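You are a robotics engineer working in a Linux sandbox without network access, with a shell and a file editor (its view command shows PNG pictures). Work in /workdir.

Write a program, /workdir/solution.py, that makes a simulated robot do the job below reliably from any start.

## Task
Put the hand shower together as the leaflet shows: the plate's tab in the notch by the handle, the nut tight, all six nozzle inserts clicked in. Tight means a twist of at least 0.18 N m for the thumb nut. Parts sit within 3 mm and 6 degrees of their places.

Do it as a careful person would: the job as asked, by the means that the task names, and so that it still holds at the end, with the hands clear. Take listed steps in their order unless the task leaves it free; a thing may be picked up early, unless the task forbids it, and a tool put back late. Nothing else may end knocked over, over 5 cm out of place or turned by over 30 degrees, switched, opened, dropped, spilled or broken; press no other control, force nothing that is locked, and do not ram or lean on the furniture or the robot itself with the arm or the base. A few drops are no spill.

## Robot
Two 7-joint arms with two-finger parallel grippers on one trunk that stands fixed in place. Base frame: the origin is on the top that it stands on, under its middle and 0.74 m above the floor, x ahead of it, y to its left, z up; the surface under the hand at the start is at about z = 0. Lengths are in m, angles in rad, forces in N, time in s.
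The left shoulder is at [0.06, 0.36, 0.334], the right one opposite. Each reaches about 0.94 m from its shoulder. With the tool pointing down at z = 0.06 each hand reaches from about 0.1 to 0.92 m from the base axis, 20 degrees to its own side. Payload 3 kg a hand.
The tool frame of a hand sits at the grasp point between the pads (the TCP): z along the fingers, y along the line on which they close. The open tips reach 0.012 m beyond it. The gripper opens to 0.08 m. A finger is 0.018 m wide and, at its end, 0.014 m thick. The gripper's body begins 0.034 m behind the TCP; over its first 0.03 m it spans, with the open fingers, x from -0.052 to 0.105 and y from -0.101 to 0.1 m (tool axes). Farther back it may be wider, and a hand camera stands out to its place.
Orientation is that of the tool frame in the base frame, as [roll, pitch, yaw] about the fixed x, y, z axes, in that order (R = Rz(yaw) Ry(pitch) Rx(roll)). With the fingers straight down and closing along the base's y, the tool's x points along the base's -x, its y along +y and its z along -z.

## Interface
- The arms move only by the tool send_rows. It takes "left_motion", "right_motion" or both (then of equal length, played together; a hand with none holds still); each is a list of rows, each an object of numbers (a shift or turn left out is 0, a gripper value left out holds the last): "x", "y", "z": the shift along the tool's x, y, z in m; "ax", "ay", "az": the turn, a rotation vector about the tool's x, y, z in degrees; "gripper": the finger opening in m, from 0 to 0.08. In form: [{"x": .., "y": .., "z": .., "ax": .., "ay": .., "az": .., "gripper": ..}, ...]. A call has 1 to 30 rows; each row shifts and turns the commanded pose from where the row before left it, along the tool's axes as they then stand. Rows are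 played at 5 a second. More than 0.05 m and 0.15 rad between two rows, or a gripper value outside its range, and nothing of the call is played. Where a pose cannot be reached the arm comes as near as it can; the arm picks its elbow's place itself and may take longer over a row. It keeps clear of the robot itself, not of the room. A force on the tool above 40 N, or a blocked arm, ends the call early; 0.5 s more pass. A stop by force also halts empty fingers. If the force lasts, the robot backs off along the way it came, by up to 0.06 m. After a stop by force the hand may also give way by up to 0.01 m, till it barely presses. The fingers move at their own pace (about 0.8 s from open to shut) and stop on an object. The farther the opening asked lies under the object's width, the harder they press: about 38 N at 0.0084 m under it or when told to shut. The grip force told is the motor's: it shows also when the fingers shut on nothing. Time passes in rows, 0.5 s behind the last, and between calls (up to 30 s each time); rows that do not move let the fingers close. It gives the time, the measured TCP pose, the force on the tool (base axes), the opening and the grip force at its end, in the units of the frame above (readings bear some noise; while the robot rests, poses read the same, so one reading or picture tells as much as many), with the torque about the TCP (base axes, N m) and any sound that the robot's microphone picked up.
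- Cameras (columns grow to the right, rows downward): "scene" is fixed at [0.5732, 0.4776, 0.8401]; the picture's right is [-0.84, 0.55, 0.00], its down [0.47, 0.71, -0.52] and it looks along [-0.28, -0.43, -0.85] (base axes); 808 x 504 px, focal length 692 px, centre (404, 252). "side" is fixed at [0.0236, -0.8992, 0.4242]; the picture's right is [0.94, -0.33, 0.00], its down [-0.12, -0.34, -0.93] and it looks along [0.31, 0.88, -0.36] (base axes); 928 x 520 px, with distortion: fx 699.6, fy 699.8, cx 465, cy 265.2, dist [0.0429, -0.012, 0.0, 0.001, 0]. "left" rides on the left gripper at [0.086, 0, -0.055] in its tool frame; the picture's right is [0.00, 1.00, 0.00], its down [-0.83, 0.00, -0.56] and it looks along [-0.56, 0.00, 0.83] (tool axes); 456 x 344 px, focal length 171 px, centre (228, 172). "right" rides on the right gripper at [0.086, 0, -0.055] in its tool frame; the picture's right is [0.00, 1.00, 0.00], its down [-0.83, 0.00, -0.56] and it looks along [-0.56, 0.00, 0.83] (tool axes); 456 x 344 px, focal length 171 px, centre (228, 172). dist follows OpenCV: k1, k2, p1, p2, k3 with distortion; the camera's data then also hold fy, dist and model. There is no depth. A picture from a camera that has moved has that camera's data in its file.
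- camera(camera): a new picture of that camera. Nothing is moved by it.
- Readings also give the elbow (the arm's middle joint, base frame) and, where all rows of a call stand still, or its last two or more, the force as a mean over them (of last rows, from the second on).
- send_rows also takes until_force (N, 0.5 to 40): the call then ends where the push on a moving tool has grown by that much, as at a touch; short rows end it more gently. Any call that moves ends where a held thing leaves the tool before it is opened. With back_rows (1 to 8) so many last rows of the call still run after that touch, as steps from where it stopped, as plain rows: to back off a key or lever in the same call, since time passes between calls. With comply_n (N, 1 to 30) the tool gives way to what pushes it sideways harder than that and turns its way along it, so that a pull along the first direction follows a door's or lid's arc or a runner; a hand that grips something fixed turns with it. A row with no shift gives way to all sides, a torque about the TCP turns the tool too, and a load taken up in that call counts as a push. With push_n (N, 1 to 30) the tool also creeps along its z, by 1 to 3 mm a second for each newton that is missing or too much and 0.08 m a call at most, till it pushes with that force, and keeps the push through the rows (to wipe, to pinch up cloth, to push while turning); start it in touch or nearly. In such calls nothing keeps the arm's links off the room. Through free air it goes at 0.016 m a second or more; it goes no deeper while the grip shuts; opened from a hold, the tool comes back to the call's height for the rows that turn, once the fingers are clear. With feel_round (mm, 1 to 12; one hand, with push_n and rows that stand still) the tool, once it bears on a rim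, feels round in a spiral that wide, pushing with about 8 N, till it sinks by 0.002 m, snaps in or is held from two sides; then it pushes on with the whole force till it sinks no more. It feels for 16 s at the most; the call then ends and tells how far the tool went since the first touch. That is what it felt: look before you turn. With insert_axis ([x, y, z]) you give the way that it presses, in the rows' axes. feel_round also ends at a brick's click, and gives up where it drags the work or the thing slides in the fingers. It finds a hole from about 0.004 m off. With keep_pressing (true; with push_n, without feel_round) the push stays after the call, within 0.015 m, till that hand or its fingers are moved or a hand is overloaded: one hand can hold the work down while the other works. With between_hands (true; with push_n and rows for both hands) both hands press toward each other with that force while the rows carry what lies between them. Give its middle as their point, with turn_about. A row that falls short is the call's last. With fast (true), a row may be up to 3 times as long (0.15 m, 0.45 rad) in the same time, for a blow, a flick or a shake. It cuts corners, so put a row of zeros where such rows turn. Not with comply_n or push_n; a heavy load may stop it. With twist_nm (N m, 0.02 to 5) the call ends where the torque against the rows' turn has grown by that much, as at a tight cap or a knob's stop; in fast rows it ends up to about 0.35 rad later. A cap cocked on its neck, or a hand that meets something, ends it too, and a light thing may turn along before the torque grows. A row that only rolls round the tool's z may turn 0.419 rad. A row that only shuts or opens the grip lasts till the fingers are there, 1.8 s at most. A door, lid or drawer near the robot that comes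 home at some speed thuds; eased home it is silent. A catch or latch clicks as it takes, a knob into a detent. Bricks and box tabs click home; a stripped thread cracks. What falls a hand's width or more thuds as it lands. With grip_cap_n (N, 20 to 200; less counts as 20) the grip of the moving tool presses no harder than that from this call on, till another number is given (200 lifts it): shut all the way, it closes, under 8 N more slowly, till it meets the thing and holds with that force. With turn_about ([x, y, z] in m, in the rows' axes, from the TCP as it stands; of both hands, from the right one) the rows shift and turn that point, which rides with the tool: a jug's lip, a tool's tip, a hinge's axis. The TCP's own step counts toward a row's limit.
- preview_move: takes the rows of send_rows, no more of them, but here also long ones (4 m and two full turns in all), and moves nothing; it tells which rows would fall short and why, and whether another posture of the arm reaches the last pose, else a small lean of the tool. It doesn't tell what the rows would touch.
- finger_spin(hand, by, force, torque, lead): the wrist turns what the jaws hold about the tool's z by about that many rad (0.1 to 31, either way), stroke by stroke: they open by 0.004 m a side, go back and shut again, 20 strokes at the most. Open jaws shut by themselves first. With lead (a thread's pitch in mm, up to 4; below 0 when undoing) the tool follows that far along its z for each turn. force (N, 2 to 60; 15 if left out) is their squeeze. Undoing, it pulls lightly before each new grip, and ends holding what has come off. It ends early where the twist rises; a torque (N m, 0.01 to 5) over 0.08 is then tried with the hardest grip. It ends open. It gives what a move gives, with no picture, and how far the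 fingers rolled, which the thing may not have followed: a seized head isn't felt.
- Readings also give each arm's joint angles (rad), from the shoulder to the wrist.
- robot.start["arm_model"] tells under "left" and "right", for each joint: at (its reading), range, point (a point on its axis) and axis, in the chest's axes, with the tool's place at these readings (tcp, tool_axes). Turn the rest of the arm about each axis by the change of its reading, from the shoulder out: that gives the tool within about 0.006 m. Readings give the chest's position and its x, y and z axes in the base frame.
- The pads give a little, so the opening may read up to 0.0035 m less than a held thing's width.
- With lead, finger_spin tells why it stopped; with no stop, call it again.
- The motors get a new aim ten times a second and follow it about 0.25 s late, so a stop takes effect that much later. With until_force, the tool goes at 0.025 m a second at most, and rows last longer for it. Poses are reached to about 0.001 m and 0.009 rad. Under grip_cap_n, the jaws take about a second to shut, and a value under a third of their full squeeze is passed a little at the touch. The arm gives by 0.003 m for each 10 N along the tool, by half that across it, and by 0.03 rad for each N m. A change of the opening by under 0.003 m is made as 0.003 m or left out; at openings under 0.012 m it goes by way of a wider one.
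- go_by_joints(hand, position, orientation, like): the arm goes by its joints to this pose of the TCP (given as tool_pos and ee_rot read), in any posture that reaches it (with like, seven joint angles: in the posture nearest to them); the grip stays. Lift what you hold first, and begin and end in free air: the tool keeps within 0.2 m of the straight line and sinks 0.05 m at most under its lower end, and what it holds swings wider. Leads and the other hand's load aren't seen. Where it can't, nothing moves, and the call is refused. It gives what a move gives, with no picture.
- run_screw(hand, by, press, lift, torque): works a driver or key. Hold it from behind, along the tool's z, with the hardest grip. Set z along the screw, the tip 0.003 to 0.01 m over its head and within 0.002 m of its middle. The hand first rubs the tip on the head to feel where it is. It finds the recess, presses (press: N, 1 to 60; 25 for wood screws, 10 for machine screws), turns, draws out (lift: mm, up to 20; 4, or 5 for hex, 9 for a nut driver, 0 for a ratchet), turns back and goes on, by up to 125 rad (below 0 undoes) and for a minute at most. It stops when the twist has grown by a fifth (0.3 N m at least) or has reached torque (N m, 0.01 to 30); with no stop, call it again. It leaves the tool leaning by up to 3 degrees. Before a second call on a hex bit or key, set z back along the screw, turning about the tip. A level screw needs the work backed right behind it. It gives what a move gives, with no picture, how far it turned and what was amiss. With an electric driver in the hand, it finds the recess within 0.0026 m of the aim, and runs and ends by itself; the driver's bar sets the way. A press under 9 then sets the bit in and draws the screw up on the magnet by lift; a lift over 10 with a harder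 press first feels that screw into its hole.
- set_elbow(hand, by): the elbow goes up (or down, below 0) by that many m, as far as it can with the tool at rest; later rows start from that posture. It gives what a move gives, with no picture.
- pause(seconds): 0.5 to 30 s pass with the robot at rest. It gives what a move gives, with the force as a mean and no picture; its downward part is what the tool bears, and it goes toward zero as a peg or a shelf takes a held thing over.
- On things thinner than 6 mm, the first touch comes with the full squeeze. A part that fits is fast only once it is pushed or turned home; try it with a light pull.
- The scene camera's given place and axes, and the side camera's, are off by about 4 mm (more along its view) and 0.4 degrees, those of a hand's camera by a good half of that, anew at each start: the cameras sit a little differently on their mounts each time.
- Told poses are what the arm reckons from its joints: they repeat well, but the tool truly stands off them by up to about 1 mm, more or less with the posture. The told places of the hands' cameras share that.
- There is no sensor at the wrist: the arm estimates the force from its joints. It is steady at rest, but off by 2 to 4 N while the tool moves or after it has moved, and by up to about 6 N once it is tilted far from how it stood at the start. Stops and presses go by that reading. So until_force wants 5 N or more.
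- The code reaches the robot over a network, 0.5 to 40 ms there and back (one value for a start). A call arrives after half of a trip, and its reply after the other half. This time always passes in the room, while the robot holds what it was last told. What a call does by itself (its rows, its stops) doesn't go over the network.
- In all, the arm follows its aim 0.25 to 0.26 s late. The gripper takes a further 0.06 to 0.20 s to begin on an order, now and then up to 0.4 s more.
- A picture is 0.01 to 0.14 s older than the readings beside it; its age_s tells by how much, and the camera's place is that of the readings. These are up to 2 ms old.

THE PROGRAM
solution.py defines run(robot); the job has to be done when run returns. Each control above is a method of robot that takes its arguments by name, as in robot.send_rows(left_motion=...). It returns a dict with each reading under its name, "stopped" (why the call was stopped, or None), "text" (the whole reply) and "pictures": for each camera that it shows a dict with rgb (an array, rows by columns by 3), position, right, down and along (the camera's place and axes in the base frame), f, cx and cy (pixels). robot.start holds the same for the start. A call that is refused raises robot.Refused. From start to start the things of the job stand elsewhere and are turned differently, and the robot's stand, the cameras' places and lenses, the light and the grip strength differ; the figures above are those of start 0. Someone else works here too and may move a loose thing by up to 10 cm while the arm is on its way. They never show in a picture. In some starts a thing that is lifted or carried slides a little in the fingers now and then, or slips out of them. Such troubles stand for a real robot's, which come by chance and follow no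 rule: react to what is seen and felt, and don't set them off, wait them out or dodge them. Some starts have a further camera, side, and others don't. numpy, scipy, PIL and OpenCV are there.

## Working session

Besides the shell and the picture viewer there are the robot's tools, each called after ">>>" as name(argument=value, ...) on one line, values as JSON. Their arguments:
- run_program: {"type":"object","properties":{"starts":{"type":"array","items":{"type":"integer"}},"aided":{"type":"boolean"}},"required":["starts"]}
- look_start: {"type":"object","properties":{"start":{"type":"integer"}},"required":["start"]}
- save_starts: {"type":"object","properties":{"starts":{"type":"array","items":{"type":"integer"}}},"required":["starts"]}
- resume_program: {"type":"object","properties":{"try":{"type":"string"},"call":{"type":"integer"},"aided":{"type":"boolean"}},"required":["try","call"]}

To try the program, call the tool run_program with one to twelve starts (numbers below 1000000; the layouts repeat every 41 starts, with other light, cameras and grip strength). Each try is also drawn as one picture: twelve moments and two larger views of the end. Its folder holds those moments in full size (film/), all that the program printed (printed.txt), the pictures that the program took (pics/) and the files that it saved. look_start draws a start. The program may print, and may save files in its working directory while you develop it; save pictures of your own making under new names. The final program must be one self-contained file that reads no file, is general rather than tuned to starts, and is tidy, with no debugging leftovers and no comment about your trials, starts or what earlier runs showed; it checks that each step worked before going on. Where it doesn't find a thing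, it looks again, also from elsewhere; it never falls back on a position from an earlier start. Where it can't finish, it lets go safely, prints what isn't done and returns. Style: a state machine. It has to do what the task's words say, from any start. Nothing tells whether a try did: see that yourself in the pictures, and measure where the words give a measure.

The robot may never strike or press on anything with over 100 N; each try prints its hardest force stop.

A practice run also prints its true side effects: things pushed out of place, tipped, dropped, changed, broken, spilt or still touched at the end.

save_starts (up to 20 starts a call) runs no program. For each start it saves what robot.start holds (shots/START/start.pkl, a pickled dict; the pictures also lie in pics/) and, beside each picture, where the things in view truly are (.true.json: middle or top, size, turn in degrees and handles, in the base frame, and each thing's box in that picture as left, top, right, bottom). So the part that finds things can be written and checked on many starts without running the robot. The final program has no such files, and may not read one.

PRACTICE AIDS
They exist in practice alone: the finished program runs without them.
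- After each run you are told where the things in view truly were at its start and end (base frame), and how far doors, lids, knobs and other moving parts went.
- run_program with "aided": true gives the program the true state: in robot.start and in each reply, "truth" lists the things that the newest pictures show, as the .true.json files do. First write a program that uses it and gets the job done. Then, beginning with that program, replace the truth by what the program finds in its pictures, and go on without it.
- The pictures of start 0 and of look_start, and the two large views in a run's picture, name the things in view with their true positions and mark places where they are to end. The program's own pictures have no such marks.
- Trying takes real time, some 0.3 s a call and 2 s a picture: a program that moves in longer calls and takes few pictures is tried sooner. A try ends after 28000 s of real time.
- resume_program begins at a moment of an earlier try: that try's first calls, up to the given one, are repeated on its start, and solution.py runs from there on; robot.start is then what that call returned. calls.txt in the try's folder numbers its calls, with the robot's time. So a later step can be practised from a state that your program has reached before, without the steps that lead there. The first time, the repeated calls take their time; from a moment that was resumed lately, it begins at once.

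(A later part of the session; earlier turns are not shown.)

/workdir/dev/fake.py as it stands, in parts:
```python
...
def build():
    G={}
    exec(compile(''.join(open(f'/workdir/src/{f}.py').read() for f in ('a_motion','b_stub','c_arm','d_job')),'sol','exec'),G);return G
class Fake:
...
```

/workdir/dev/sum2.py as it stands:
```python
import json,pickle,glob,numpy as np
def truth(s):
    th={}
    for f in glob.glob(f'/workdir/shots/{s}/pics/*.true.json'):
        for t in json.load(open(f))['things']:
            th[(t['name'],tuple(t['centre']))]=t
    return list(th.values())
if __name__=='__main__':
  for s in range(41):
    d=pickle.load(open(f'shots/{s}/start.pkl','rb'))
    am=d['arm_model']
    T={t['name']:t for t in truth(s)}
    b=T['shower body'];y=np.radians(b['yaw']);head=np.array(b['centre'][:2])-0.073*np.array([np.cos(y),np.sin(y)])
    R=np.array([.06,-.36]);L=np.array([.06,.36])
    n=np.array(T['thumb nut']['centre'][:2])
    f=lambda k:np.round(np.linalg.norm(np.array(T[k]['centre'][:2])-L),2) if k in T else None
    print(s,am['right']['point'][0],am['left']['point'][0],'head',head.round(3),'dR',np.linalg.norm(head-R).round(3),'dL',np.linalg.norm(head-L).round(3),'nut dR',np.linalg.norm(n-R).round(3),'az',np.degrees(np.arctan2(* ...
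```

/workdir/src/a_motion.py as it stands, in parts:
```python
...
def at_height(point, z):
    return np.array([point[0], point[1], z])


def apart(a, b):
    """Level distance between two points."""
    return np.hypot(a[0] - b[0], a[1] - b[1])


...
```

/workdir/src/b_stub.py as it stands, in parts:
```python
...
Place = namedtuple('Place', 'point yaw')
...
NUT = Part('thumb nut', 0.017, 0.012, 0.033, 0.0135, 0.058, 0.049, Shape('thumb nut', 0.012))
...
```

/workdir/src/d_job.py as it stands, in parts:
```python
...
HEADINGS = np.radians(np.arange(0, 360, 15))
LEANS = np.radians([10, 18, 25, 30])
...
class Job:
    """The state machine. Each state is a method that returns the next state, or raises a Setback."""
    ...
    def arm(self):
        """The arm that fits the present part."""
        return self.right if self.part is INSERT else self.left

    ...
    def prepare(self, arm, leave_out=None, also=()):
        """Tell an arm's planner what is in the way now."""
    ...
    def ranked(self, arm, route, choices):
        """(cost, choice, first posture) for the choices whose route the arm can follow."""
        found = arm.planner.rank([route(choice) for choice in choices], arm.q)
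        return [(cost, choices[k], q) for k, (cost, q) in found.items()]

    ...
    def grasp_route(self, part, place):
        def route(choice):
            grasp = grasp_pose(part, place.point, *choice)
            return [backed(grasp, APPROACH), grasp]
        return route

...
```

>>> run_program(starts=[0,13,7,22], aided=true)

```text
start 0: the program ran to its end; ended at 595 s after 468 calls; force stops 0; side effects: none; picture: runs/022_start0/film.png
truly, at the start (base frame, m): shower body middle [0.19, -0.091, 0.028], turned -67.0 degrees; flow disc middle [0.197, 0.118, 0.005], turned -68.0 degrees; rotor middle [0.099, 0.207, 0.006], turned -75.0 degrees; face plate middle [0.346, 0.177, 0.01], turned -63.0 degrees; spray ring middle [0.336, 0.31, 0.004], turned -118.0 degrees; nozzle insert middle [0.349, -0.225, 0.015], turned -90.0 degrees; nozzle insert middle [0.349, -0.28, 0.015], turned -90.0 degrees; nozzle insert middle [0.349, -0.335, 0.015], turned -90.0 degrees; nozzle insert middle [0.401, -0.225, 0.015], turned -90.0 degrees; nozzle insert middle [0.401, -0.28, 0.015], turned -90.0 degrees; nozzle insert middle [0.401, -0.335, 0.015], turned -90.0 degrees; thumb nut middle [0.255, -0.373, 0.006], turned -75.0 degrees; leaflet middle [0.561, -0.108, 0.133], turned -85.0 degrees
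truly, at the end (base frame, m): shower body middle [0.32, 0.078, 0.028], turned -144.0 degrees; flow disc middle [0.38, 0.121, 0.017], turned -70.0 degrees; face plate middle [0.377, 0.119, 0.04], turned -144.0 degrees; spray ring middle [0.38, 0.121, 0.044], turned -91.0 degrees; nozzle insert middle [0.342, 0.117, 0.041], turned 20.0 degrees; nozzle insert middle [0.358, 0.152, 0.041], turned -177.0 degrees; nozzle insert middle [0.395, 0.156, 0.041], turned 141.0 degrees; nozzle insert middle [0.418, 0.125, 0.041], turned -128.0 degrees; nozzle insert middle [0.402, 0.09, 0.041], turned -9.0 degrees; nozzle insert middle [0.365, 0.086, 0.041], turned -83.0 degrees; thumb nut middle [0.379, 0.121, 0.055], turned -21.0 degrees
14, -0.003, 2.615]
left_force: [0.4, 1.1, -0.3]
left_mean force: [0.36, 1.19, -0.24]
left_wrist_torque: [-0.22, 0.01, -0.11]
left_width: 0.0531
left_finger_force: 0.1
left_joint angles: [-0.29, -0.969, -0.017, 2.889, -0.016, 1.225, -0.822]
left_elbow: [-0.145, 0.3, 0.5811]
right_tool_pos: [0.3577, 0.1508, 0.0522]
right_ee_rot: [-3.14, 0.007, -0.962]
right_force: [-3.6, -6.5, 23.5]
right_mean force: [-3.6, -6.43, 22.19]
right_wrist_torque: [-0.3, -0.23, -0.04]
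right_width: 0.0183
right_finger_force: 38.2
right_joint angles: [0.787, 0.599, 0.244, 2.042, -0.265, 0.525, -0.96]
right_elbow: [0.2182, -0.1732, 0.5499]
right joints allow a turn about the tool's z of: [3.84, -3.142]
chest position: [-0.0002, 0.0, 0.334]
chest axes: [[1.0, 0.0, 0.0003], [0.0, 1.0, 0.0001], [-0.0003, -0.0001, 1.0]]
heard: snap
== check nozzle insert t=568.2 cpu=6
      look 54 ['check', 'g'] t=569.1
nozzle insert fitted
== pick nozzle insert t=569.1 cpu=6
      look 55 ['take', 'pick'] t=572.3
== click_in nozzle insert t=578.1 cpu=6
      look 56 ['line_up', 'click_in'] t=581.4
      in hand [ 1.4  0.7 11.8] tilt 0 yaw 20.0 w 0.0174
      note right send_rows 586.3 [0.3403 0.1164 0.0537] [-0.5, -1.7, -1.1] w 0.0183 ["stopped in row 4 (right hand): the force on the tool changed by as much as was asked; the commanded pose now lies on the row's line, as far along as the tool got"]
      note right send_rows 588.4 [0.3414 0.1179 0.053 ] [-3.2, -8.1, 24.8] w 0.0183 ['heard: snap']
t: 588.4
left_tool_pos: [0.3099, 0.4401, 0.3199]
left_ee_rot: [-3.14, -0.003, 2.615]
left_force: [0.6, 1.4, -0.5]
left_mean force: [0.69, 1.3, -0.54]
left_wrist_torque: [-0.33, 0.16, -0.17]
left_width: 0.0531
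left_finger_force: 0.1
left_joint angles: [-0.29, -0.969, -0.017, 2.889, -0.017, 1.225, -0.822]
left_elbow: [-0.145, 0.3, 0.5811]
right_tool_pos: [0.3414, 0.1179, 0.053]
right_ee_rot: [3.135, -0.005, 0.084]
right_force: [-3.2, -8.1, 24.8]
right_mean force: [-3.26, -7.68, 22.05]
right_wrist_torque: [-0.19, 0.11, 0.01]
right_width: 0.0183
right_finger_force: 38.1
right_joint angles: [0.846, 0.517, 0.176, 2.18, -0.215, 0.463, -2.033]
right_elbow: [0.1989, -0.181, 0.569]
right joints allow a turn about the tool's z of: [4.887, -2.094]
chest position: [-0.0002, 0.0, 0.334]
chest axes: [[1.0, 0.0, 0.0003], [0.0, 1.0, 0.0001], [-0.0003, -0.0001, 1.0]]
heard: snap
== check nozzle insert t=591.6 cpu=6
      look 57 ['check', 'g'] t=592.5
nozzle insert fitted
== finish  t=592.5 cpu=6
The hand shower is put together.

start 13: the program ran to its end; ended at 246 s after 383 calls; force stops 0; side effects: none; picture: runs/022_start13/film.png
truly, at the start (base frame, m): shower body middle [0.2, -0.243, 0.028], turned -90.0 degrees; flow disc middle [0.069, -0.083, 0.005], turned -110.0 degrees; rotor middle [0.089, 0.004, 0.006], turned -87.0 degrees; face plate middle [0.298, 0.043, 0.01], turned -58.0 degrees; spray ring middle [0.115, 0.167, 0.004], turned -88.0 degrees; nozzle insert middle [0.299, -0.375, 0.015], turned -90.0 degrees; nozzle insert middle [0.299, -0.43, 0.015], turned -90.0 degrees; nozzle insert middle [0.299, -0.485, 0.015], turned -90.0 degrees; nozzle insert middle [0.351, -0.375, 0.015], turned -90.0 degrees; nozzle insert middle [0.351, -0.43, 0.015], turned -90.0 degrees; nozzle insert middle [0.351, -0.485, 0.015], turned -90.0 degrees; thumb nut middle [0.063, -0.478, 0.006], turned -52.0 degrees; leaflet middle [0.544, -0.113, 0.133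], turned -93.0 degrees
truly, at the end (base frame, m): shower body middle [0.267, 0.039, 0.028], turned -106.0 degrees; flow disc middle [0.287, 0.109, 0.017], turned -156.0 degrees; rotor middle [0.287, 0.109, 0.027], turned -179.0 degrees; face plate middle [0.287, 0.107, 0.04], turned -106.0 degrees; spray ring middle [0.288, 0.111, 0.044], turned 168.0 degrees; nozzle insert middle [0.299, -0.375, 0.015], turned -90.0 degrees; nozzle insert middle [0.299, -0.43, 0.015], turned -90.0 degrees; nozzle insert middle [0.299, -0.485, 0.015], turned -90.0 degrees; nozzle insert middle [0.351, -0.375, 0.015], turned -90.0 degrees; nozzle insert middle [0.351, -0.43, 0.015], turned -90.0 degrees; nozzle insert middle [0.351, -0.485, 0.015], turned -90.0 degrees; thumb nut middle [0.063, -0.478, 0.006], turned -52.0 degrees
3 -1.36  3.02 -0.94  1.32 -2.39] [ 0.0548 -0.5403  0.1227] [ 0.056 -0.538  0.12 ] load None
      refused go_by_joints it found no way there; nothing moved right from [-0.61 -0.88 -1.31  3.02 -0.9   1.28 -2.39] to [-0.59 -0.9  -1.34  3.02 -0.92  1.3  -2.39] [ 0.0548 -0.5403  0.1227] [ 0.055 -0.539  0.121] load None
      refused go_by_joints it found no way there; nothing moved right from [-0.61 -0.88 -1.31  3.02 -0.9   1.28 -2.39] to [-0.6  -0.89 -1.32  3.02 -0.91  1.29 -2.39] [ 0.0548 -0.5403  0.1227] [ 0.055 -0.54   0.122] load None
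      refused go_by_joints it found no way there; nothing moved right from [-0.61 -0.88 -1.31  3.02 -0.9   1.28 -2.39] to [-0.6  -0.89 -1.32  3.02 -0.9   1.29 -2.39] [ 0.0548 -0.5403  0.1227] [ 0.055 -0.54   0.122] load None
      refused go_by_joints it found no way there; nothing moved right from [-0.61 -0.88 -1.31  3.02 -0.9   1.28 -2.39] to [-0.62 -1.33 -1.74  2.98 -1.25  1.58 -2.15] [ 0.0548 -0.5403  0.1227] [ 0.051 -0.522  0.081] load None
      refused go_by_joints it found no way there; nothing moved right from [-0.61 -0.88 -1.31  3.02 -0.9   1.28 -2.39] to [-0.61 -1.11 -1.53  3.   -1.07  1.43 -2.27] [ 0.0548 -0.5403  0.1227] [ 0.045 -0.533  0.107] load None
      refused go_by_joints it found no way there; nothing moved right from [-0.61 -0.88 -1.31  3.02 -0.9   1.28 -2.39] to [-0.61 -0.99 -1.42  3.01 -0.98  1.36 -2.33] [ 0.0548 -0.5403  0.1227] [ 0.048 -0.537  0.117] load None
      refused go_by_joints it found no way there; nothing moved right from [-0.61 -0.88 -1.31  3.02 -0.9   1.28 -2.39] to [-0.61 -0.94 -1.37  3.02 -0.94  1.32 -2.36] [ 0.0548 -0.5403  0.1227] [ 0.051 -0.539  0.12 ] load None
      refused go_by_joints it found no way there; nothing moved right from [-0.61 -0.88 -1.31  3.02 -0.9   1.28 -2.39] to [-0.61 -0.91 -1.34  3.02 -0.92  1.3  -2.37] [ 0.0548 -0.5403  0.1227] [ 0.053 -0.539  0.122] load None
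      refused go_by_joints it found no way there; nothing moved right from [-0.61 -0.88 -1.31  3.02 -0.9   1.28 -2.39] to [-0.61 -0.89 -1.33  3.02 -0.91  1.29 -2.38] [ 0.0548 -0.5403  0.1227] [ 0.054 -0.54   0.122] load None
      refused go_by_joints it found no way there; nothing moved right from [-0.61 -0.88 -1.31  3.02 -0.9   1.28 -2.39] to [-0.61 -0.89 -1.32  3.02 -0.9   1.29 -2.38] [ 0.0548 -0.5403  0.1227] [ 0.054 -0.54   0.122] load None
hand_over_nut: the right arm finds no way there
Not done: thumb nut, nozzle insert, nozzle insert, nozzle insert, nozzle insert, nozzle insert, nozzle insert

start 7: the program ran to its end; ended at 532 s after 406 calls; force stops 1, the hardest at 40 N; side effects: none; picture: runs/022_start7/film.png
truly, at the start (base frame, m): shower body middle [0.217, -0.281, 0.028], turned -110.0 degrees; flow disc middle [0.144, -0.059, 0.005], turned -115.0 degrees; rotor middle [0.249, -0.038, 0.006], turned -77.0 degrees; face plate middle [0.361, -0.042, 0.01], turned -32.0 degrees; spray ring middle [0.369, 0.084, 0.004], turned -97.0 degrees; nozzle insert middle [0.349, -0.425, 0.015], turned -90.0 degrees; nozzle insert middle [0.349, -0.48, 0.015], turned -90.0 degrees; nozzle insert middle [0.349, -0.535, 0.015], turned -90.0 degrees; nozzle insert middle [0.401, -0.425, 0.015], turned -90.0 degrees; nozzle insert middle [0.401, -0.48, 0.015], turned -90.0 degrees; nozzle insert middle [0.401, -0.535, 0.015], turned -90.0 degrees; thumb nut middle [0.25, -0.567, 0.006], turned -67.0 degrees; leaflet middle [0.581, -0.281, 0.133], turned -88.0 degrees
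truly, at the end (base frame, m): shower body middle [0.307, 0.047, 0.028], turned -106.0 degrees; rotor middle [0.327, 0.117, 0.027], turned -119.0 degrees; face plate middle [0.326, 0.114, 0.04], turned -106.0 degrees; spray ring middle [0.327, 0.118, 0.044], turned -173.0 degrees; nozzle insert middle [0.3, 0.09, 0.041], turned 135.0 degrees; nozzle insert middle [0.291, 0.127, 0.041], turned 42.0 degrees; nozzle insert middle [0.318, 0.154, 0.041], turned 1.0 degrees; nozzle insert middle [0.354, 0.144, 0.041], turned -15.0 degrees; nozzle insert middle [0.364, 0.107, 0.041], turned -92.0 degrees; nozzle insert middle [0.337, 0.08, 0.041], turned -1.0 degrees; thumb nut middle [0.327, 0.117, 0.055], turned 179.0 degrees
e right send_rows 517.0 [0.2986 0.0883 0.067 ] [-1.0, -0.6, -1.1] w 0.0182 ['stops so far: 1, the hardest at 40 N']
      note right send_rows 517.7 [0.2987 0.0884 0.0658] [-1.2, -1.2, -1.0] w 0.0182 ['stops so far: 1, the hardest at 40 N']
      note right send_rows 519.3 [0.2983 0.0888 0.0542] [-0.2, -0.7, 0.6] w 0.0182 ['stops so far: 1, the hardest at 40 N', "stopped in row 4 (right hand): the force on the tool changed by as much as was asked; the commanded pose now lies on the row's line, as far along as the tool got"]
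      note right send_rows 521.5 [0.2997 0.0902 0.0528] [-2.1, -4.3, 23.3] w 0.0182 ['heard: snap', 'stops so far: 1, the hardest at 40 N']
t: 521.5
left_tool_pos: [0.3099, 0.4403, 0.32]
left_ee_rot: [-3.14, 0.0, 2.876]
left_force: [-2.1, 2.2, -0.6]
left_mean force: [-2.1, 2.18, -0.62]
left_wrist_torque: [-0.25, -0.08, -0.11]
left_width: 0.0528
left_finger_force: 0.1
left_joint angles: [-0.255, -0.974, -0.052, 2.89, -0.045, 1.223, -0.534]
left_elbow: [-0.1491, 0.31, 0.5798]
right_tool_pos: [0.2997, 0.0902, 0.0528]
right_ee_rot: [-3.138, 0.002, -2.372]
right_force: [-2.1, -4.3, 23.3]
right_mean force: [-3.17, -5.54, 21.52]
right_wrist_torque: [0.01, 0.19, 0.05]
right_width: 0.0182
right_finger_force: 39.0
right_joint angles: [0.803, 0.442, 0.243, 2.337, -0.284, 0.386, 0.517]
right_elbow: [0.1902, -0.1969, 0.5859]
right joints allow a turn about the tool's z of: [2.443, -4.712]
chest position: [-0.0, 0.0001, 0.334]
chest axes: [[1.0, 0.0, 0.0002], [0.0, 1.0, 0.0001], [-0.0002, -0.0001, 1.0]]
heard: snap
stops so far: 1, the hardest at 40 N
      note right send_rows 523.3 [0.2996 0.0904 0.053 ] [-1.2, 0.0, 0.3] w 0.0274 ['stops so far: 1, the hardest at 40 N']
      note right send_rows 524.5 [0.2988 0.088  0.1178] [-2.0, -0.9, -2.5] w 0.0274 ['stops so far: 1, the hardest at 40 N']
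      note right send_rows 525.2 [0.2993 0.0908 0.1278] [-2.1, -0.3, -1.5] w 0.0274 ['stops so far: 1, the hardest at 40 N']
== check nozzle insert t=525.2 cpu=7
      note right go_by_joints 526.5 [0.3768 0.1444 0.1305] [-2.0, -0.1, -0.9] w 0.0274 ['stops so far: 1, the hardest at 40 N']
      look 51 ['check', 'g'] t=526.5
nozzle insert fitted
== finish  t=526.5 cpu=7
      note right go_by_joints 529.2 [ 0.5237 -0.3216  0.2833] [-1.1, -0.5, -1.1] w 0.0274 ['stops so far: 1, the hardest at 40 N']
      note right go_by_joints 531.7 [ 0.2805 -0.5801  0.2999] [-2.2, -1.0, -3.3] w 0.0274 ['stops so far: 1, the hardest at 40 N']
The hand shower is put together.

start 22: the program crashed; ended at 177 s after 156 calls; force stops 0; side effects: none; picture: runs/022_start22/film.png
truly, at the start (base frame, m): shower body middle [0.19, -0.191, 0.028], turned -96.0 degrees; flow disc middle [0.161, 0.045, 0.005], turned -130.0 degrees; rotor middle [0.173, 0.146, 0.006], turned -91.0 degrees; face plate middle [0.35, -0.003, 0.01], turned -71.0 degrees; spray ring middle [0.296, 0.161, 0.004], turned -75.0 degrees; nozzle insert middle [0.349, -0.325, 0.015], turned -90.0 degrees; nozzle insert middle [0.349, -0.38, 0.015], turned -90.0 degrees; nozzle insert middle [0.349, -0.435, 0.015], turned -90.0 degrees; nozzle insert middle [0.401, -0.325, 0.015], turned -90.0 degrees; nozzle insert middle [0.401, -0.38, 0.015], turned -90.0 degrees; nozzle insert middle [0.401, -0.435, 0.015], turned -90.0 degrees; thumb nut middle [0.186, -0.366, 0.006], turned -73.0 degrees; leaflet middle [0.571, -0.022, 0.133], turned -82.0 degrees
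truly, at the end (base frame, m): shower body middle [0.271, 0.042, 0.028], turned -112.0 degrees; face plate middle [0.297, 0.107, 0.04], turned -113.0 degrees; spray ring middle [0.299, 0.111, 0.044], turned -150.0 degrees; nozzle insert middle [0.349, -0.325, 0.015], turned -90.0 degrees; nozzle insert middle [0.349, -0.38, 0.015], turned -90.0 degrees; nozzle insert middle [0.349, -0.435, 0.015], turned -90.0 degrees; nozzle insert middle [0.401, -0.325, 0.015], turned -90.0 degrees; nozzle insert middle [0.401, -0.38, 0.015], turned -90.0 degrees; nozzle insert middle [0.401, -0.435, 0.015], turned -90.0 degrees; thumb nut middle [0.186, -0.366, 0.006], turned -73.0 degrees
6 ['survey', 'survey_right'] t=161.7
      look 27 ['survey', 'survey_right'] t=164.4
      look 28 ['survey', 'survey_right'] t=166.6
== hand_over_nut thumb nut t=166.6 cpu=2
hand_over_nut: the right arm finds no way there
      note right send_rows 175.5 [ 0.2197 -0.3751  0.1088] [-1.1, 1.2, -1.0] w 0.063 ['right hand out of reach, approached as far as the arm can: row 1 (row 1: joint 5, 6 at its end (1 is at the shoulder); short by 0.007 m and 0.0 rad)']
      note right send_rows 176.3 [ 0.2197 -0.3753  0.1087] [-1.1, 0.6, -1.3] w 0.063 ['right hand out of reach, approached as far as the arm can: row 1 (row 1: joint 5, 6 at its end (1 is at the shoulder); short by 0.018 m and 0.0 rad)']
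      note right send_rows 177.0 [ 0.2196 -0.3749  0.1097] [-1.2, 0.2, -1.1] w 0.063 ['right hand out of reach, approached as far as the arm can: row 1 (row 1: joint 5, 6 at its end (1 is at the shoulder); short by 0.018 m and 0.0 rad)']
Traceback (most recent call last):
  File "solution.py", line 541, in run
    state = state()
  File "solution.py", line 1048, in g
    return f(self)
  File "solution.py", line 662, in hand_over_nut
    self.relocate(self.right, NUT, self.head.point + (0.02, 0.13, 0))
    ~~~~~~~~~~~~~^^^^^^^^^^^^^^^^^^^^^^^^^^^^^^^^^^^^^^^^^^^^^^^^^^^^
  File "solution.py", line 858, in relocate
    _, lean = self.take(arm, part, grasps)
              ~~~~~~~~~^^^^^^^^^^^^^^^^^^^
  File "solution.py", line 825, in take
    choice = self.enter(arm, self.grasp_route(part, expected), options=grasps)
  File "solution.py", line 783, in enter
    raise OutOfReach(f'the {arm.hand} arm finds no way there')
<run_path>.OutOfReach: the right arm finds no way there

During handling of the above exception, another exception occurred:

Traceback (most recent call last):
  File "solution.py", line 1055, in run
    JOB.run()
    ~~~~~~~^^
  File "solution.py", line 545, in run
    state = self.recover(state) if self.setbacks <= self.MOST_SETBACKS else self.give_up()
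            ~~~~~~~~~~~~^^^^^^^
  File "solution.py", line 739, in recover
    arm.move(backed(arm.pose, 0.06))
    ~~~~~~~~^^^^^^^^^^^^^^^^^^^^^^^^
  File "solution.py", line 442, in move
    raise OutOfReach(f'the {self.hand} arm fell short')
<run_path>.OutOfReach: the right arm fell short
```

```bash
cd /workdir; f(){ grep -v "^left_\|^right_\|^chest\|^t:\|^right joints\|^heard\|^stops so\|look \|the force on the tool changed\|fitted" $1 | grep -v "\['stops so far: 1, the hardest at 40 N'\]$" | cut -c1-250; }; f runs/022_start0/printed.txt | awk '/refused/{n++; if(n>14)next} {print}' | head -70
```

```text
== start flow disc t=0.0 cpu=0
== survey_left flow disc t=7.1 cpu=0
== calibrate_left flow disc t=14.8 cpu=0
== pick flow disc t=25.7 cpu=1
== put_on_stud flow disc t=35.3 cpu=1
      refused go_by_joints it found no way there; nothing moved left from [-0.69  0.17 -0.6   2.64 -1.72 -0.1   0.03] to [-1.01  0.04 -0.36  2.68 -0.87  0.19  0.74] [0.255  0.0064 0.1075] [ 0.179 -0.069  0.139] load flow disc
      in hand [-0.4 -0.1  8.9] tilt 0 yaw 7.0 w 0.0528
== check flow disc t=50.8 cpu=1
== pick rotor t=52.6 cpu=1
== bring_out rotor t=53.5 cpu=1
      refused go_by_joints it found no way there; nothing moved left from [-0.9   0.13 -0.42  2.81 -1.83 -0.13  0.22] to [-1.31  0.09  0.24  2.83 -0.86  0.08  1.08] [0.227  0.0999 0.0803] [0.286 0.065 0.089] load rotor
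== pick rotor t=77.4 cpu=1
== put_on_stud rotor t=87.1 cpu=1
      in hand [-0.3 -0.3  7.2] tilt 0 yaw 60.0 w 0.0264
== check rotor t=97.5 cpu=2
== pick face plate t=99.4 cpu=2
== put_on_stud face plate t=109.9 cpu=2
      in hand [ 1.9  3.5 12.9] tilt 0 yaw -67.0 w 0.0282
== check face plate t=119.9 cpu=2
== pick spray ring t=121.9 cpu=2
== put_on_stud spray ring t=136.2 cpu=2
      refused go_by_joints it found no way there; nothing moved left from [-0.88  0.3   0.86  2.59  2.53 -0.42  0.79] to [-1.09  0.18  0.59  2.64  1.69 -0.11  1.  ] [0.3359 0.3093 0.0885] [0.365 0.092 0.106] load spray ring
      in hand [ 0.6 -0.8  9.3] tilt 0 yaw -88.0 w 0.0396
      note left send_rows 165.2 [ 0.1608 -0.0228  0.0535] [-3.1, -1.8, 8.7] w 0.0396 ['the left tool went since the first touch: [-0.001, 0.0025, 0.0]']
== check spray ring t=167.6 cpu=2
== slide_body thumb nut t=169.6 cpu=2
== slide_body thumb nut t=185.9 cpu=2
== slide_body thumb nut t=199.7 cpu=3
== slide_body thumb nut t=210.7 cpu=3
== calibrate_right thumb nut t=213.8 cpu=3
== survey_right thumb nut t=231.1 cpu=3
== hand_over_nut thumb nut t=239.2 cpu=3
      refused go_by_joints it found no way there; nothing moved right from [-1.01  0.11  1.09  2.83  2.78 -0.27 -0.11] to [-0.16  0.28  0.81  2.36  2.01  0.08 -0.59] [ 0.255  -0.3725  0.0884] [ 0.491 -0.077  0.148] load thumb nut
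== hold_handle thumb nut t=266.5 cpu=4
== pick thumb nut t=277.0 cpu=4
== put_on_stud thumb nut t=287.5 cpu=4
      in hand [ 0.1 -0.2  6.7] tilt 0 yaw -149.0 w 0.033
== screw_down thumb nut t=294.2 cpu=4
      note left send_rows 296.2 [0.3629 0.1134 0.0684] [-1.4, 0.9, -0.4] w 0.0333 ['stopped in row 2 (left hand): the torque grew by the amount asked; the commanded pose is now the measured one']
      note left send_rows 323.3 [0.3637 0.1133 0.0675] [0.1, 0.7, -0.9] w 0.033 ['stopped in row 3 (left hand): the torque grew by the amount asked; the commanded pose is now the measured one']
      note left send_rows 392.8 [0.3633 0.113  0.0632] [0.6, 1.9, 0.3] w 0.0333 ['stopped in row 3 (left hand): the torque grew by the amount asked; the commanded pose is now the measured one']
      note left send_rows 406.5 [0.3636 0.1126 0.0628] [-0.5, 0.9, -0.9] w 0.0333 ['stopped in row 5 (left hand): the torque grew by the amount asked; the commanded pose is now the measured one']
      note left send_rows 413.3 [0.3634 0.1123 0.0628] [-0.7, 1.2, 1.0] w 0.033 ['stopped in row 9 (left hand): the torque grew by the amount asked; the commanded pose is now the measured one']
turns 5.676619391108995
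== check thumb nut t=415.3 cpu=5
== change_hands nozzle insert t=416.3 cpu=5
== pick nozzle insert t=421.2 cpu=5
== click_in nozzle insert t=433.6 cpu=5
      in hand [-0.9 -0.1 12.9] tilt 0 yaw -87.0 w 0.0174
      note right send_rows 445.1 [0.3466 0.0789 0.0537] [-4.1, -6.5, 22.8] w 0.0183 ['heard: snap']
== check nozzle insert t=448.8 cpu=5
== pick nozzle insert t=450.1 cpu=5
== click_in nozzle insert t=462.2 cpu=5
      in hand [ 0.1  0.1 12.1] tilt 1 yaw -12.0 w 0.0174
      note right send_rows 471.9 [0.3866 0.0828 0.0526] [-3.2, -4.3, 23.5] w 0.0183 ['heard: snap']
== check nozzle insert t=475.1 cpu=5
== pick nozzle insert t=476.0 cpu=5
== click_in nozzle insert t=486.3 cpu=5
      in hand [-0.7 -1.  12.2] tilt 0 yaw -130.0 w 0.0174
click_in: the insert does not enter its hole
== click_in nozzle insert t=495.1 cpu=5
      note right go_by_joints 496.2 [0.4198 0.1192 0.1494] [1.7, 0.0, -0.7] w 0.0183 ['heard: pop']
      in hand [-1.2 -0.3 12.4] tilt 6 yaw -130.0 w 0.0183
      note right send_rows 502.8 [0.4158 0.1204 0.0527] [-6.4, -5.6, 23.6] w 0.0183 ['heard: snap']
== check nozzle insert t=506.1 cpu=5
== pick nozzle insert t=507.0 cpu=5
== click_in nozzle insert t=521.5 cpu=6
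      in hand [ 0.2 -0.2 11.6] tilt 0 yaw 140.0 w 0.0174
      note right send_rows 535.9 [0.3947 0.1526 0.0524] [-3.3, -5.0, 24.0] w 0.0183 ['heard: snap']
== check nozzle insert t=539.1 cpu=6
```

```bash
cd /workdir; f(){ grep -v "^left_\|^right_\|^chest\|^t:\|^right joints\|^heard\|^stops so\|look \|the force on the tool changed\|fitted" $1 | grep -v "\['stops so far: 1, the hardest at 40 N'\]$" | cut -c1-290; }; f runs/022_start13/printed.txt | head -42; echo; echo START7;  f runs/022_start7/printed.txt | grep -v "^==\|in hand\|snap"| head -24
```

```text
== start flow disc t=0.0 cpu=0
== survey_left flow disc t=5.1 cpu=0
== calibrate_left flow disc t=12.7 cpu=0
== pick flow disc t=23.8 cpu=0
== bring_out flow disc t=24.7 cpu=1
== pick flow disc t=43.4 cpu=1
== put_on_stud flow disc t=55.8 cpu=1
      refused go_by_joints it found no way there; nothing moved left from [ 0.18  0.31 -0.93  2.62 -2.5  -0.42  0.77] to [-0.71  0.35 -0.28  2.34 -1.36  0.15  0.1 ] [0.2901 0.2097 0.0887] [ 0.386 -0.064  0.103] load flow disc
      in hand [0.2 0.4 8.3] tilt 0 yaw -140.0 w 0.053
== check flow disc t=70.0 cpu=1
== pick rotor t=71.0 cpu=1
== bring_out rotor t=71.9 cpu=1
      close left send_rows 6 0.01 [-1.26  0.34 -0.14  2.64 -1.04  0.45  2.75]
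      close left send_rows 6 0.01 [-1.26  0.34 -0.14  2.64 -1.04  0.45  2.75]
== pick rotor t=93.1 cpu=2
== put_on_stud rotor t=103.9 cpu=2
      refused go_by_joints it found no way there; nothing moved left from [ 0.09  0.32 -0.89  2.58 -2.52 -0.42  0.74] to [-0.76  0.36 -0.26  2.33 -1.37  0.14  0.08] [0.2882 0.1903 0.0888] [ 0.381 -0.076  0.105] load rotor
      in hand [0.6 0.  7.7] tilt 0 yaw -163.0 w 0.0266
== check rotor t=117.3 cpu=2
== pick face plate t=118.3 cpu=2
== put_on_stud face plate t=127.9 cpu=3
      in hand [-2.  -2.7 13. ] tilt 0 yaw -90.0 w 0.0278
== check face plate t=136.8 cpu=3
== pick spray ring t=137.8 cpu=3
== put_on_stud spray ring t=152.6 cpu=3
      in hand [-1.1 -0.1  8.4] tilt 0 yaw 168.0 w 0.04
== check spray ring t=165.9 cpu=3
== slide_body thumb nut t=167.2 cpu=3
== slide_body thumb nut t=186.2 cpu=3
== calibrate_right thumb nut t=189.4 cpu=3
== survey_right thumb nut t=207.8 cpu=3
== hand_over_nut thumb nut t=215.0 cpu=3
      refused go_by_joints it found no way there; nothing moved right from [-1.5  -1.3   0.13  2.95  0.29  1.56 -1.12] to [-1.01 -1.32 -0.77  2.96 -0.47  1.61 -1.71] [ 0.1381 -0.5337  0.3379] [ 0.043 -0.546  0.274] load None
      refused go_by_joints it found no way there; nothing moved right from [-1.23 -1.32 -0.35  2.95 -0.11  1.59 -1.39] to [-1.01 -1.32 -0.77  2.96 -0.47  1.61 -1.71] [ 0.082  -0.534   0.3287] [ 0.043 -0.546  0.274] load None
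      refused go_by_joints it found no way there; nothing moved right from [-1.11 -1.32 -0.57  2.95 -0.3   1.6  -1.54] to [-1.01 -1.32 -0.77  2.96 -0.47  1.61 -1.71] [ 0.0597 -0.5408  0.3053] [ 0.043 -0.546  0.274] load None
      refused go_by_joints it found no way there; nothing moved right from [-1.11 -1.32 -0.57  2.95 -0.3   1.6  -1.54] to [-1.06 -1.32 -0.67  2.96 -0.38  1.6  -1.63] [ 0.0597 -0.5408  0.3053] [ 0.051 -0.544  0.29 ] load None
      refused go_by_joints it found no way there; nothing moved right from [-1.08 -1.31 -0.62  2.95 -0.34  1.6  -1.59] to [-1.06 -1.32 -0.67  2.96 -0.38  1.6  -1.63] [ 0.0551 -0.5425  0.2978] [ 0.051 -0.544  0.29 ] load None
      refused go_by_joints it found no way there; nothing moved right from [-1.08 -1.31 -0.62  2.95 -0.34  1.6  -1.59] to [-1.07 -1.32 -0.65  2.95 -0.36  1.6  -1.61] [ 0.0551 -0.5425  0.2978] [ 0.053 -0.543  0.294] load None
      refused go_by_joints it found no way there; nothing moved right from [-1.08 -1.31 -0.63  2.95 -0.35  1.6  -1.6 ] to [-1.07 -1.32 -0.65  2.95 -0.36  1.6  -1.61] [ 0.054  -0.5431  0.2964] [ 0.053 -0.543  0.294] load None
      refused go_by_joints it found no way there; nothing moved right from [-1.08 -1.31 -0.63  2.95 -0.35  1.6  -1.6 ] to [-0.31 -1.27 -1.7   2.98 -1.27  1.62 -2.37] [ 0.054  -0.5431  0.2964] [ 0.075 -0.522  0.081] load None
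      refused go_by_joints it found no way there; nothing moved right from [-0.71 -1.25 -1.14  2.97 -0.79  1.58 -2.  ] to [-0.31 -1.27 -1.7   2.98 -1.27  1.62 -2.37] [ 0.0519 -0.5541  0.1966] [ 0.075 -0.522  0.081] load None
      refused go_by_joints it found no way there; nothing moved right from [-0.71 -1.25 -1.14  2.97 -0.79  1.58 -2.  ] to [-0.51 -1.26 -1.42  2.97 -1.03  1.6  -2.18] [ 0.0519 -0.5541  0.1966] [ 0.062 -0.545  0.139] load None

START7
      note left send_rows 65.5 [ 0.2425 -0.215   0.0344] [-2.2, 2.3, 2.0] w 0.0266 ['the left tool went since the first touch: [-0.0004, -0.0002, -0.0332]', 'stopped in row 3 (left hand): it sank and bears again, or is held from two sides; the commanded pose is now the measured one']
      refused go_by_joints it found no way there; nothing moved right from [-0.55 -0.76 -0.24  2.82 -0.18  1.07 -0.37] to [ 0.55  0.29  0.48  2.09 -0.19  0.8   0.55] [ 0.28   -0.5799  0.2996] [0.36  0.134 0.2  ] load None
      refused go_by_joints it found no way there; nothing moved right from [-0.6   0.06  0.26  2.42  1.77 -0.38 -1.46] to [-0.65 -0.07  1.1   2.34  1.35  0.11 -1.74] [ 0.4581 -0.6602  0.2434] [ 0.612 -0.167  0.325] load thumb nut
      note right send_rows 189.5 [0.3409 0.2572 0.0123] [-1.8, -2.8, 2.1] w 0.0475 ['stops so far: 1, the hardest at 40 N', 'stopped in row 1 (right hand): the force on the tool passed its limit at 40 N (the readings are from after the stop); the commanded pose is now the measured one']
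      refused go_by_joints it found no way there; nothing moved left from [-0.99  0.33  0.78  2.52  2.57 -0.44 -0.5 ] to [-0.96  0.2   0.6   2.59  1.73 -0.12 -0.56] [0.3413 0.2575 0.0879] [0.413 0.129 0.11 ] load thumb nut
      note left send_rows 264.8 [0.3204 0.108  0.0648] [-1.8, 2.1, -0.1] w 0.0331 ['stops so far: 1, the hardest at 40 N', 'stopped in row 4 (left hand): the torque grew by the amount asked; the commanded pose is now the measured one']
      note left send_rows 308.4 [0.3201 0.1078 0.0631] [-1.9, 2.2, 0.5] w 0.0331 ['stops so far: 1, the hardest at 40 N', 'stopped in row 4 (left hand): the torque grew by the amount asked; the commanded pose is now the measured one']
      note left send_rows 333.4 [0.3203 0.1078 0.0628] [-1.4, 2.5, 0.7] w 0.0331 ['stops so far: 1, the hardest at 40 N', 'stopped in row 5 (left hand): the torque grew by the amount asked; the commanded pose is now the measured one']
      note left send_rows 342.4 [0.3207 0.1079 0.0631] [-1.4, 2.4, -1.0] w 0.0331 ['stops so far: 1, the hardest at 40 N', 'stopped in row 13 (left hand): the torque grew by the amount asked; the commanded pose is now the measured one']
turns 5.610692362880422
      refused go_by_joints it found no way there; nothing moved right from [ 0.48  0.3  -0.84  2.53 -2.62 -0.46 -0.81] to [ 0.61  0.23 -0.37  2.45 -1.71 -0.05 -0.52] [ 0.3489 -0.4248  0.1019] [ 0.505 -0.163  0.13 ] load nozzle insert
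The hand shower is put together.
```

```bash
cd /workdir; grep -A12 "click_in nozzle insert t=486" runs/022_start0/printed.txt | cut -c1-250; sed -n '/hand_over/,$p' runs/022_start22/printed.txt | head -5 | cut -c1-250; tail -22 runs/022_start22/calls.txt | tr '\n' ' '; cat > dev/t12.py <<'E'
from fake import *
G=build();globals().update({k:v for k,v in G.items() if k[0]!='_'})
np.set_printoptions(precision=3,suppress=True,linewidth=200)
for n in (22,13,14,26,31):
    r=Fake(G,n);J=Job(r);J.to_fit=J.to_fit[4:];arm=J.right
    nut=[t for t in r.T if t['name']=='thumb nut'][0];pl=Place(at_height(nut['centre'],0),0)
    J.inserts=[Place(np.array(t['centre']),0) for t in r.T if t['name']=='nozzle insert']
    J.prepare(arm);arm.planner.opening=.053;arm.planner.other_arm=np.empty((0,3)),np.empty(0)
    print(n,pl.point,apart(pl.point,arm.planner.shoulder))
    for lean in [0,*LEANS]:
        o=sorted(J.ranked(arm,J.grasp_route(NUT,pl),[(h,s*lean) for h in HEADINGS for s in(1,-1)]),key=lambda o:o[0])
        for k,c,q in o[:3]:print('   ',len(o),round(k,2),np.degrees(c).round(),q)
E
cd dev; python3 t12.py
```

```text
== click_in nozzle insert t=486.3 cpu=5
      look 46 ['line_up', 'click_in'] t=488.7
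      in hand [-0.7 -1.  12.2] tilt 0 yaw -130.0 w 0.0174
      note right send_rows 494.0 [0.4018 0.1184 0.058 ] [-0.9, -2.0, -2.9] w 0.018 ['heard: snap', "stopped in row 4 (right hand): the force on the tool changed by as much as was asked; the commanded pose now lies on the row's line, as far along as t
click_in: the insert does not enter its hole
== click_in nozzle insert t=495.1 cpu=5
      note right go_by_joints 496.2 [0.4198 0.1192 0.1494] [1.7, 0.0, -0.7] w 0.0183 ['heard: pop']
      look 47 ['line_up', 'click_in'] t=496.2
      in hand [-1.2 -0.3 12.4] tilt 6 yaw -130.0 w 0.0183
      note right send_rows 502.8 [0.4158 0.1204 0.0527] [-6.4, -5.6, 23.6] w 0.0183 ['heard: snap']
t: 502.8
left_tool_pos: [0.3099, 0.44, 0.3199]
left_ee_rot: [-3.14, -0.003, 2.615]
== hand_over_nut thumb nut t=166.6 cpu=2
hand_over_nut: the right arm finds no way there
      note right send_rows 175.5 [ 0.2197 -0.3751  0.1088] [-1.1, 1.2, -1.0] w 0.063 ['right hand out of reach, approached as far as the arm can: row 1 (row 1: joint 5, 6 at its end (1 is at the shoulder); short by 0.007 m and 0.0 rad)']
      note right send_rows 176.3 [ 0.2197 -0.3753  0.1087] [-1.1, 0.6, -1.3] w 0.063 ['right hand out of reach, approached as far as the arm can: row 1 (row 1: joint 5, 6 at its end (1 is at the shoulder); short by 0.018 m and 0.0 rad)']
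      note right send_rows 177.0 [ 0.2196 -0.3749  0.1097] [-1.2, 0.2, -1.1] w 0.063 ['right hand out of reach, approached as far as the arm can: row 1 (row 1: joint 5, 6 at its end (1 is at the shoulder); short by 0.018 m and 0.0 rad)']
134 153.6 s go_by_joints 135 155.5 s go_by_joints 136 157.4 s go_by_joints 137 157.5 s camera 138 159.1 s go_by_joints 139 159.1 s camera 140 161.7 s go_by_joints 141 161.7 s camera 142 164.4 s go_by_joints 143 164.4 s camera 144 166.6 s go_by_joints 145 166.6 s camera 146 168.2 s send_rows 147 170.5 s go_by_joints 148 172.6 s go_by_joints 149 172.6 s preview_move 150 173.8 s go_by_joints 151 173.8 s preview_move 152 174.8 s send_rows 153 175.5 s send_rows 154 176.3 s send_rows 155 177.0 s send_rows 22 [ 0.186 -0.366  0.   ] 0.12614277624977183
    2 3.66 [  0. -18.] [-0.721  0.319  0.81   2.757  2.732 -0.517  0.492]
    2 3.84 [345. -18.] [ 0.488  0.301 -0.748  2.761 -2.724 -0.515 -0.408]
    4 3.6 [345. -30.] [-2.195  1.408  1.39   2.951 -1.277  1.662 -2.148]
    4 3.63 [330. -30.] [-2.379  1.485  1.351  2.969 -1.304  1.684 -2.028]
    4 3.81 [ 15. -30.] [-1.909  1.392  1.425  2.951 -1.316  1.746 -2.368]
13 [ 0.063 -0.478  0.   ] 0.11803812943282352
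    3 4.08 [270. -30.] [-0.462 -1.331 -1.726  2.973 -1.268  1.632 -2.248]
    3 4.56 [285. -30.] [-0.322 -1.35  -1.714  2.975 -1.299  1.696 -2.348]
    3 4.82 [255. -30.] [-0.621 -1.331 -1.744  2.984 -1.254  1.584 -2.148]
14 [ 0.11  -0.466  0.   ] 0.11720068259186893
    3 4.28 [300. -30.] [ 0.009 -1.344 -1.722  2.974 -1.282  1.664 -2.288]
    3 4.49 [285. -30.] [-0.142 -1.337 -1.737  2.98  -1.262  1.611 -2.188]
    3 5.57 [315. -30.] [ 0.141 -1.372 -1.714  2.982 -1.322  1.735 -2.388]
26 [ 0.125 -0.463  0.   ] 0.12179490958164059
    1 4.04 [300. -18.] [-0.311  0.316 -0.833  2.771 -2.726 -0.511 -0.508]
    4 3.57 [300. -30.] [ 0.087 -1.3   -1.72   2.964 -1.249  1.599 -2.248]
    4 3.86 [315. -30.] [ 0.225 -1.321 -1.709  2.964 -1.283  1.666 -2.348]
    4 4.15 [285. -30.] [-0.081 -1.37  -1.752  2.972 -1.265  1.615 -2.128]
31 [ 0.13  -0.454  0.   ] 0.11720068259186892
    3 4.33 [300. -30.] [ 0.093 -1.353 -1.737  2.977 -1.271  1.637 -2.208]
    3 4.39 [315. -30.] [ 0.24  -1.365 -1.723  2.974 -1.296  1.695 -2.308]
    3 5.91 [285. -30.] [-0.089 -1.442 -1.776  2.988 -1.299  1.673 -2.088]
```

```bash
cd /workdir; sed -n '/^def run/,$p' runs/018_start13/solution.py; cut -c1-200 runs/018_start13/printed.txt | head -60
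```

```text
def run(robot):
    b=B(robot); h='left'
    b.move('left',[0.42,0.1,0.33]); b.move('right',[0.35,-0.6,0.3])
    out=[]
    for tw0,leans in((0,(0,-10,-20,-28)),(180,(0,20,35,50))):
      for az in(0,-50,50):
        if not go(b,h,*pose(az*.6,.22,.1,0,tw0)): continue
        if az==0: b.shot('side','s%d'%tw0); b.shot('scene','c%d'%tw0)
        for lean in leans:
          s=''
          for tw in(-60,-30,0,30,60):
            c=b.cmd[h]
            a=pose(az*.7,.22,.04,lean,tw+tw0); rs=b.rows(h,*a,n=6,ang=1); b.cmd[h]=a
            a=pose(az,.16,.016,lean,tw+tw0); rs+=b.rows(h,*a,n=2); b.cmd[h]=a
            rs+=b.rows(h,*pose(az,.072,.016,lean,tw+tw0),n=22); b.cmd[h]=c
            t=robot.preview_move(left_motion=rs)['text']
            m=re.search(r'\(row (\d+): ([^;(]*).*?short by ([\d.]+) m and ([\d.]+)',t)
            if m:
                k=int(m[1]); r=.16-(k-8)*.004+float(m[3]); s+=' %.3f%s'%(r,'B' if 'body' in m[2] else 'j') if k>8 else '  e%d%s '%(k,m[2][:1]); out.append((az,lean,tw+tw0,k,r,t))
            else: s+='  ok   '
          print(tw0,az,lean,s)
    pickle.dump(out,open('x_probe.pkl','wb'))
left to [0.42 0.1  0.33] err mm [-0.4  0.8 -0.2] deg [-0.07 -0.11 -0.  ] F [0.4, 0.8, 0.6] w 0.08 stop None t 1.5 []
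right to [ 0.35 -0.6   0.3 ] err mm [-0.5 -0.2  0.5] deg [ 0.17  0.   -0.01] F [0.7, 0.2, 0.0] w 0.08 stop None t 2.4 []
goj [0.22 0.   0.1 ] [0.96, 0.068, 0.185, 2.745, -0.047, 0.328, -1.953] like [ 1.089  0.068  0.06   2.745 -0.013  0.329 -1.98 ] err [-0.5  0.3  0.1] 6.6 None
0 0 0  0.112B 0.084B 0.084B 0.084B 0.111B
0 0 -10  0.107B 0.076B 0.076B 0.076B 0.107B
0 0 -20  0.103B  ok     ok     ok    0.103B
0 0 -28  0.101B  ok     ok     ok    0.100B
goj [ 0.191 -0.11   0.1  ] [1.175, 0.26, 0.117, 2.44, -0.066, 0.445, -2.321] like [ 1.236  0.259  0.059  2.44  -0.035  0.444 -2.34 ] err [-0.126  0.4   -0.2  ] 8.6 None
0 -50 0  0.112B 0.084B 0.084B 0.084B 0.112B
0 -50 -10  0.108B 0.076B 0.079B 0.076B 0.108B
0 -50 -20  0.104B  ok     ok     ok    0.103B
0 -50 -28  0.100B  ok     ok     ok    0.101B
goj [0.191 0.11  0.1  ] [0.014, -0.578, 1.452, 2.981, 1.23, 0.614, -2.334] like [ 0.025 -0.55   1.435  2.984  1.196  0.59  -2.31 ] err [ 0.174 -0.1   -0.3  ] 11.7 None
0 50 0  0.120B 0.095B 0.095B 0.124B 0.128B
0 50 -10  0.131B 0.115B  ok    0.100B 0.108B
0 50 -20  0.103B  ok     ok     ok    0.103B
0 50 -28  0.101B  ok     ok     ok    0.100B
goj [0.22 0.   0.1 ] [1.002, 0.068, 0.143, 2.745, -0.035, 0.328, 1.175] like [ 1.031  0.068  0.116  2.744 -0.024  0.329  1.17 ] err [0.2 0.4 0. ] 17.2 None
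180 0 0  0.111B 0.091B 0.143B 0.092B 0.149B
180 0 20  0.103B 0.084B 0.096B 0.084B 0.103B
180 0 35  0.098B  ok     ok     ok    0.098B
180 0 50  0.095B  ok     ok     ok    0.095B
goj [ 0.191 -0.11   0.1  ] [1.189, 0.262, 0.105, 2.436, -0.056, 0.449, 0.815] like [ 1.215  0.259  0.079  2.44  -0.047  0.444  0.81 ] err [-0.526 -0.5   -0.1  ] 19.2 None
180 -50 0  0.111B 0.092B 0.144B 0.092B 0.142B
180 -50 20  0.104B 0.075B 0.104B 0.080B 0.103B
180 -50 35   e8t   ok     ok     ok    0.098B
180 -50 50   e6t   e8t   ok     ok    0.095B
goj [0.191 0.11  0.1  ] [0.023, -0.555, 1.436, 2.983, 1.203, 0.597, 0.827] like [ 0.031 -0.534  1.425  2.986  1.181  0.575  0.84 ] err [0.274 0.1   0.   ] 22.2 None
180 50 0  0.111B 0.096B 0.140B 0.127B  e8t 
180 50 20  0.103B 0.080B 0.104B 0.075B 0.104B
180 50 35  0.098B  ok     ok     ok     e7j 
180 50 50  0.096B  ok     ok     e8t   e7t 
```

```bash
cd /workdir; sed -n '/^def pose/,$p' runs/017_start13/solution.py | tail -28; cut -c1-200 runs/017_start13/printed.txt | head -50
```

```text
def pose(az,r,z,lean,tw):
    a=np.radians(az);p=np.array([.06+r*np.cos(a),-.36+r*np.sin(a),z])
    return p,Rz(a)@Ry(np.radians(lean))@Rdown(180+tw)
def run(robot):
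    b=B(robot); h='right'
    b.move('left',[0.45,0.25,0.36])
    b.move(h,pose(-50,.4,.2,0,0)[0])
    p,R=pose(-50,.24,.09,0,0)
    Q=[q for q in allik('right',p,R) if q[4]>2 and abs(q[2])<1]
    goj(b,h,p,R,max(Q,key=lambda q:margin(q).min()))
    out=[]
    for az,z in((-50,.0135),(-88,.0135),(-50,.05)):
      for lean in(0,8,16):
        s=''
        for tw in(-90,-60,-45,-30,-15,0,15,30,45,60):
            c=b.cmd[h]
            a=pose(az,.2,z+.01,lean,tw); rs=b.rows(h,*a,n=8,ang=1); b.cmd[h]=a
            if np.abs([[r['ax'],r['ay'],r['az']] for r in rs]).max()>50: pass
            a=pose(az,.17,z,lean,tw); rs+=b.rows(h,*a,n=2); b.cmd[h]=a
            rs+=b.rows(h,*pose(az,.09,z,lean,tw),n=20); b.cmd[h]=c
            t=robot.preview_move(right_motion=rs)['text']
            m=re.search(r'\(row (\d+): ([^;(]*).*?short by ([\d.]+) m and ([\d.]+)',t)
            if m:
                k=int(m[1]); r=.17-(k-10)*.004+float(m[3]); s+=' %.3f%s'%(r,'B' if 'body' in m[2] else 'j') if k>10 else '  e%d%s '%(k,m[2][:1]); out.append((az,z,lean,tw,k,r,t))
            else: s+='  ok '
        print(az,z,lean,s)
    pickle.dump(out,open('x_probe.pkl','wb'))
left to [0.45 0.25 0.36] err mm [ 0.2  0.5 -0.3] deg [0. 0. 0.] F [-0.2, -0.5, 0.2] w 0.08 stop None t 2.7 []
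right to [ 0.317 -0.666  0.2  ] err mm [-0.4  0.1  0.3] deg [ 0.17  0.   -0.01] F [-0.8, 0.3, 0.4] w 0.08 stop None t 4.2 []
goj [ 0.214 -0.544  0.09 ] [-1.607, 0.194, 0.878, 2.705, 2.681, -0.344, 0.571] like [-1.68   0.212  0.968  2.714  2.614 -0.351  0.65 ] err [0.031 0.451 0.   ] 8.6 None
-50 0.0135 0   e9t   e10t  0.150B 0.146B 0.149B 0.146B 0.150B 0.150B 0.170B  e10t 
-50 0.0135 8   e9t  0.170B 0.142B 0.138B 0.142B 0.138B 0.142B 0.138B 0.158B  e10t 
-50 0.0135 16   e10t  0.161B 0.134B 0.130B 0.134B 0.130B 0.134B 0.130B 0.146B 0.166B
-88 0.0135 0   e9t   e10t   e10t  0.154B 0.142B 0.142B 0.142B 0.146B 0.165B  e10t 
-88 0.0135 8   e10t   e10t  0.165B 0.146B 0.134B 0.134B 0.137B 0.134B 0.150B  e10t 
-88 0.0135 16   e10t  0.164B 0.156B 0.140B 0.129B 0.126B 0.130B 0.126B 0.141B 0.162B
-50 0.05 0   e9t   e10t  0.150B 0.146B 0.149B 0.146B 0.150B 0.146B 0.169B  e10t 
-50 0.05 8   e9t  0.170B 0.142B 0.138B 0.142B 0.138B 0.142B 0.138B 0.158B  e10t 
-50 0.05 16   e10t  0.161B 0.134B 0.130B 0.134B 0.130B 0.134B 0.130B 0.146B 0.166B
```

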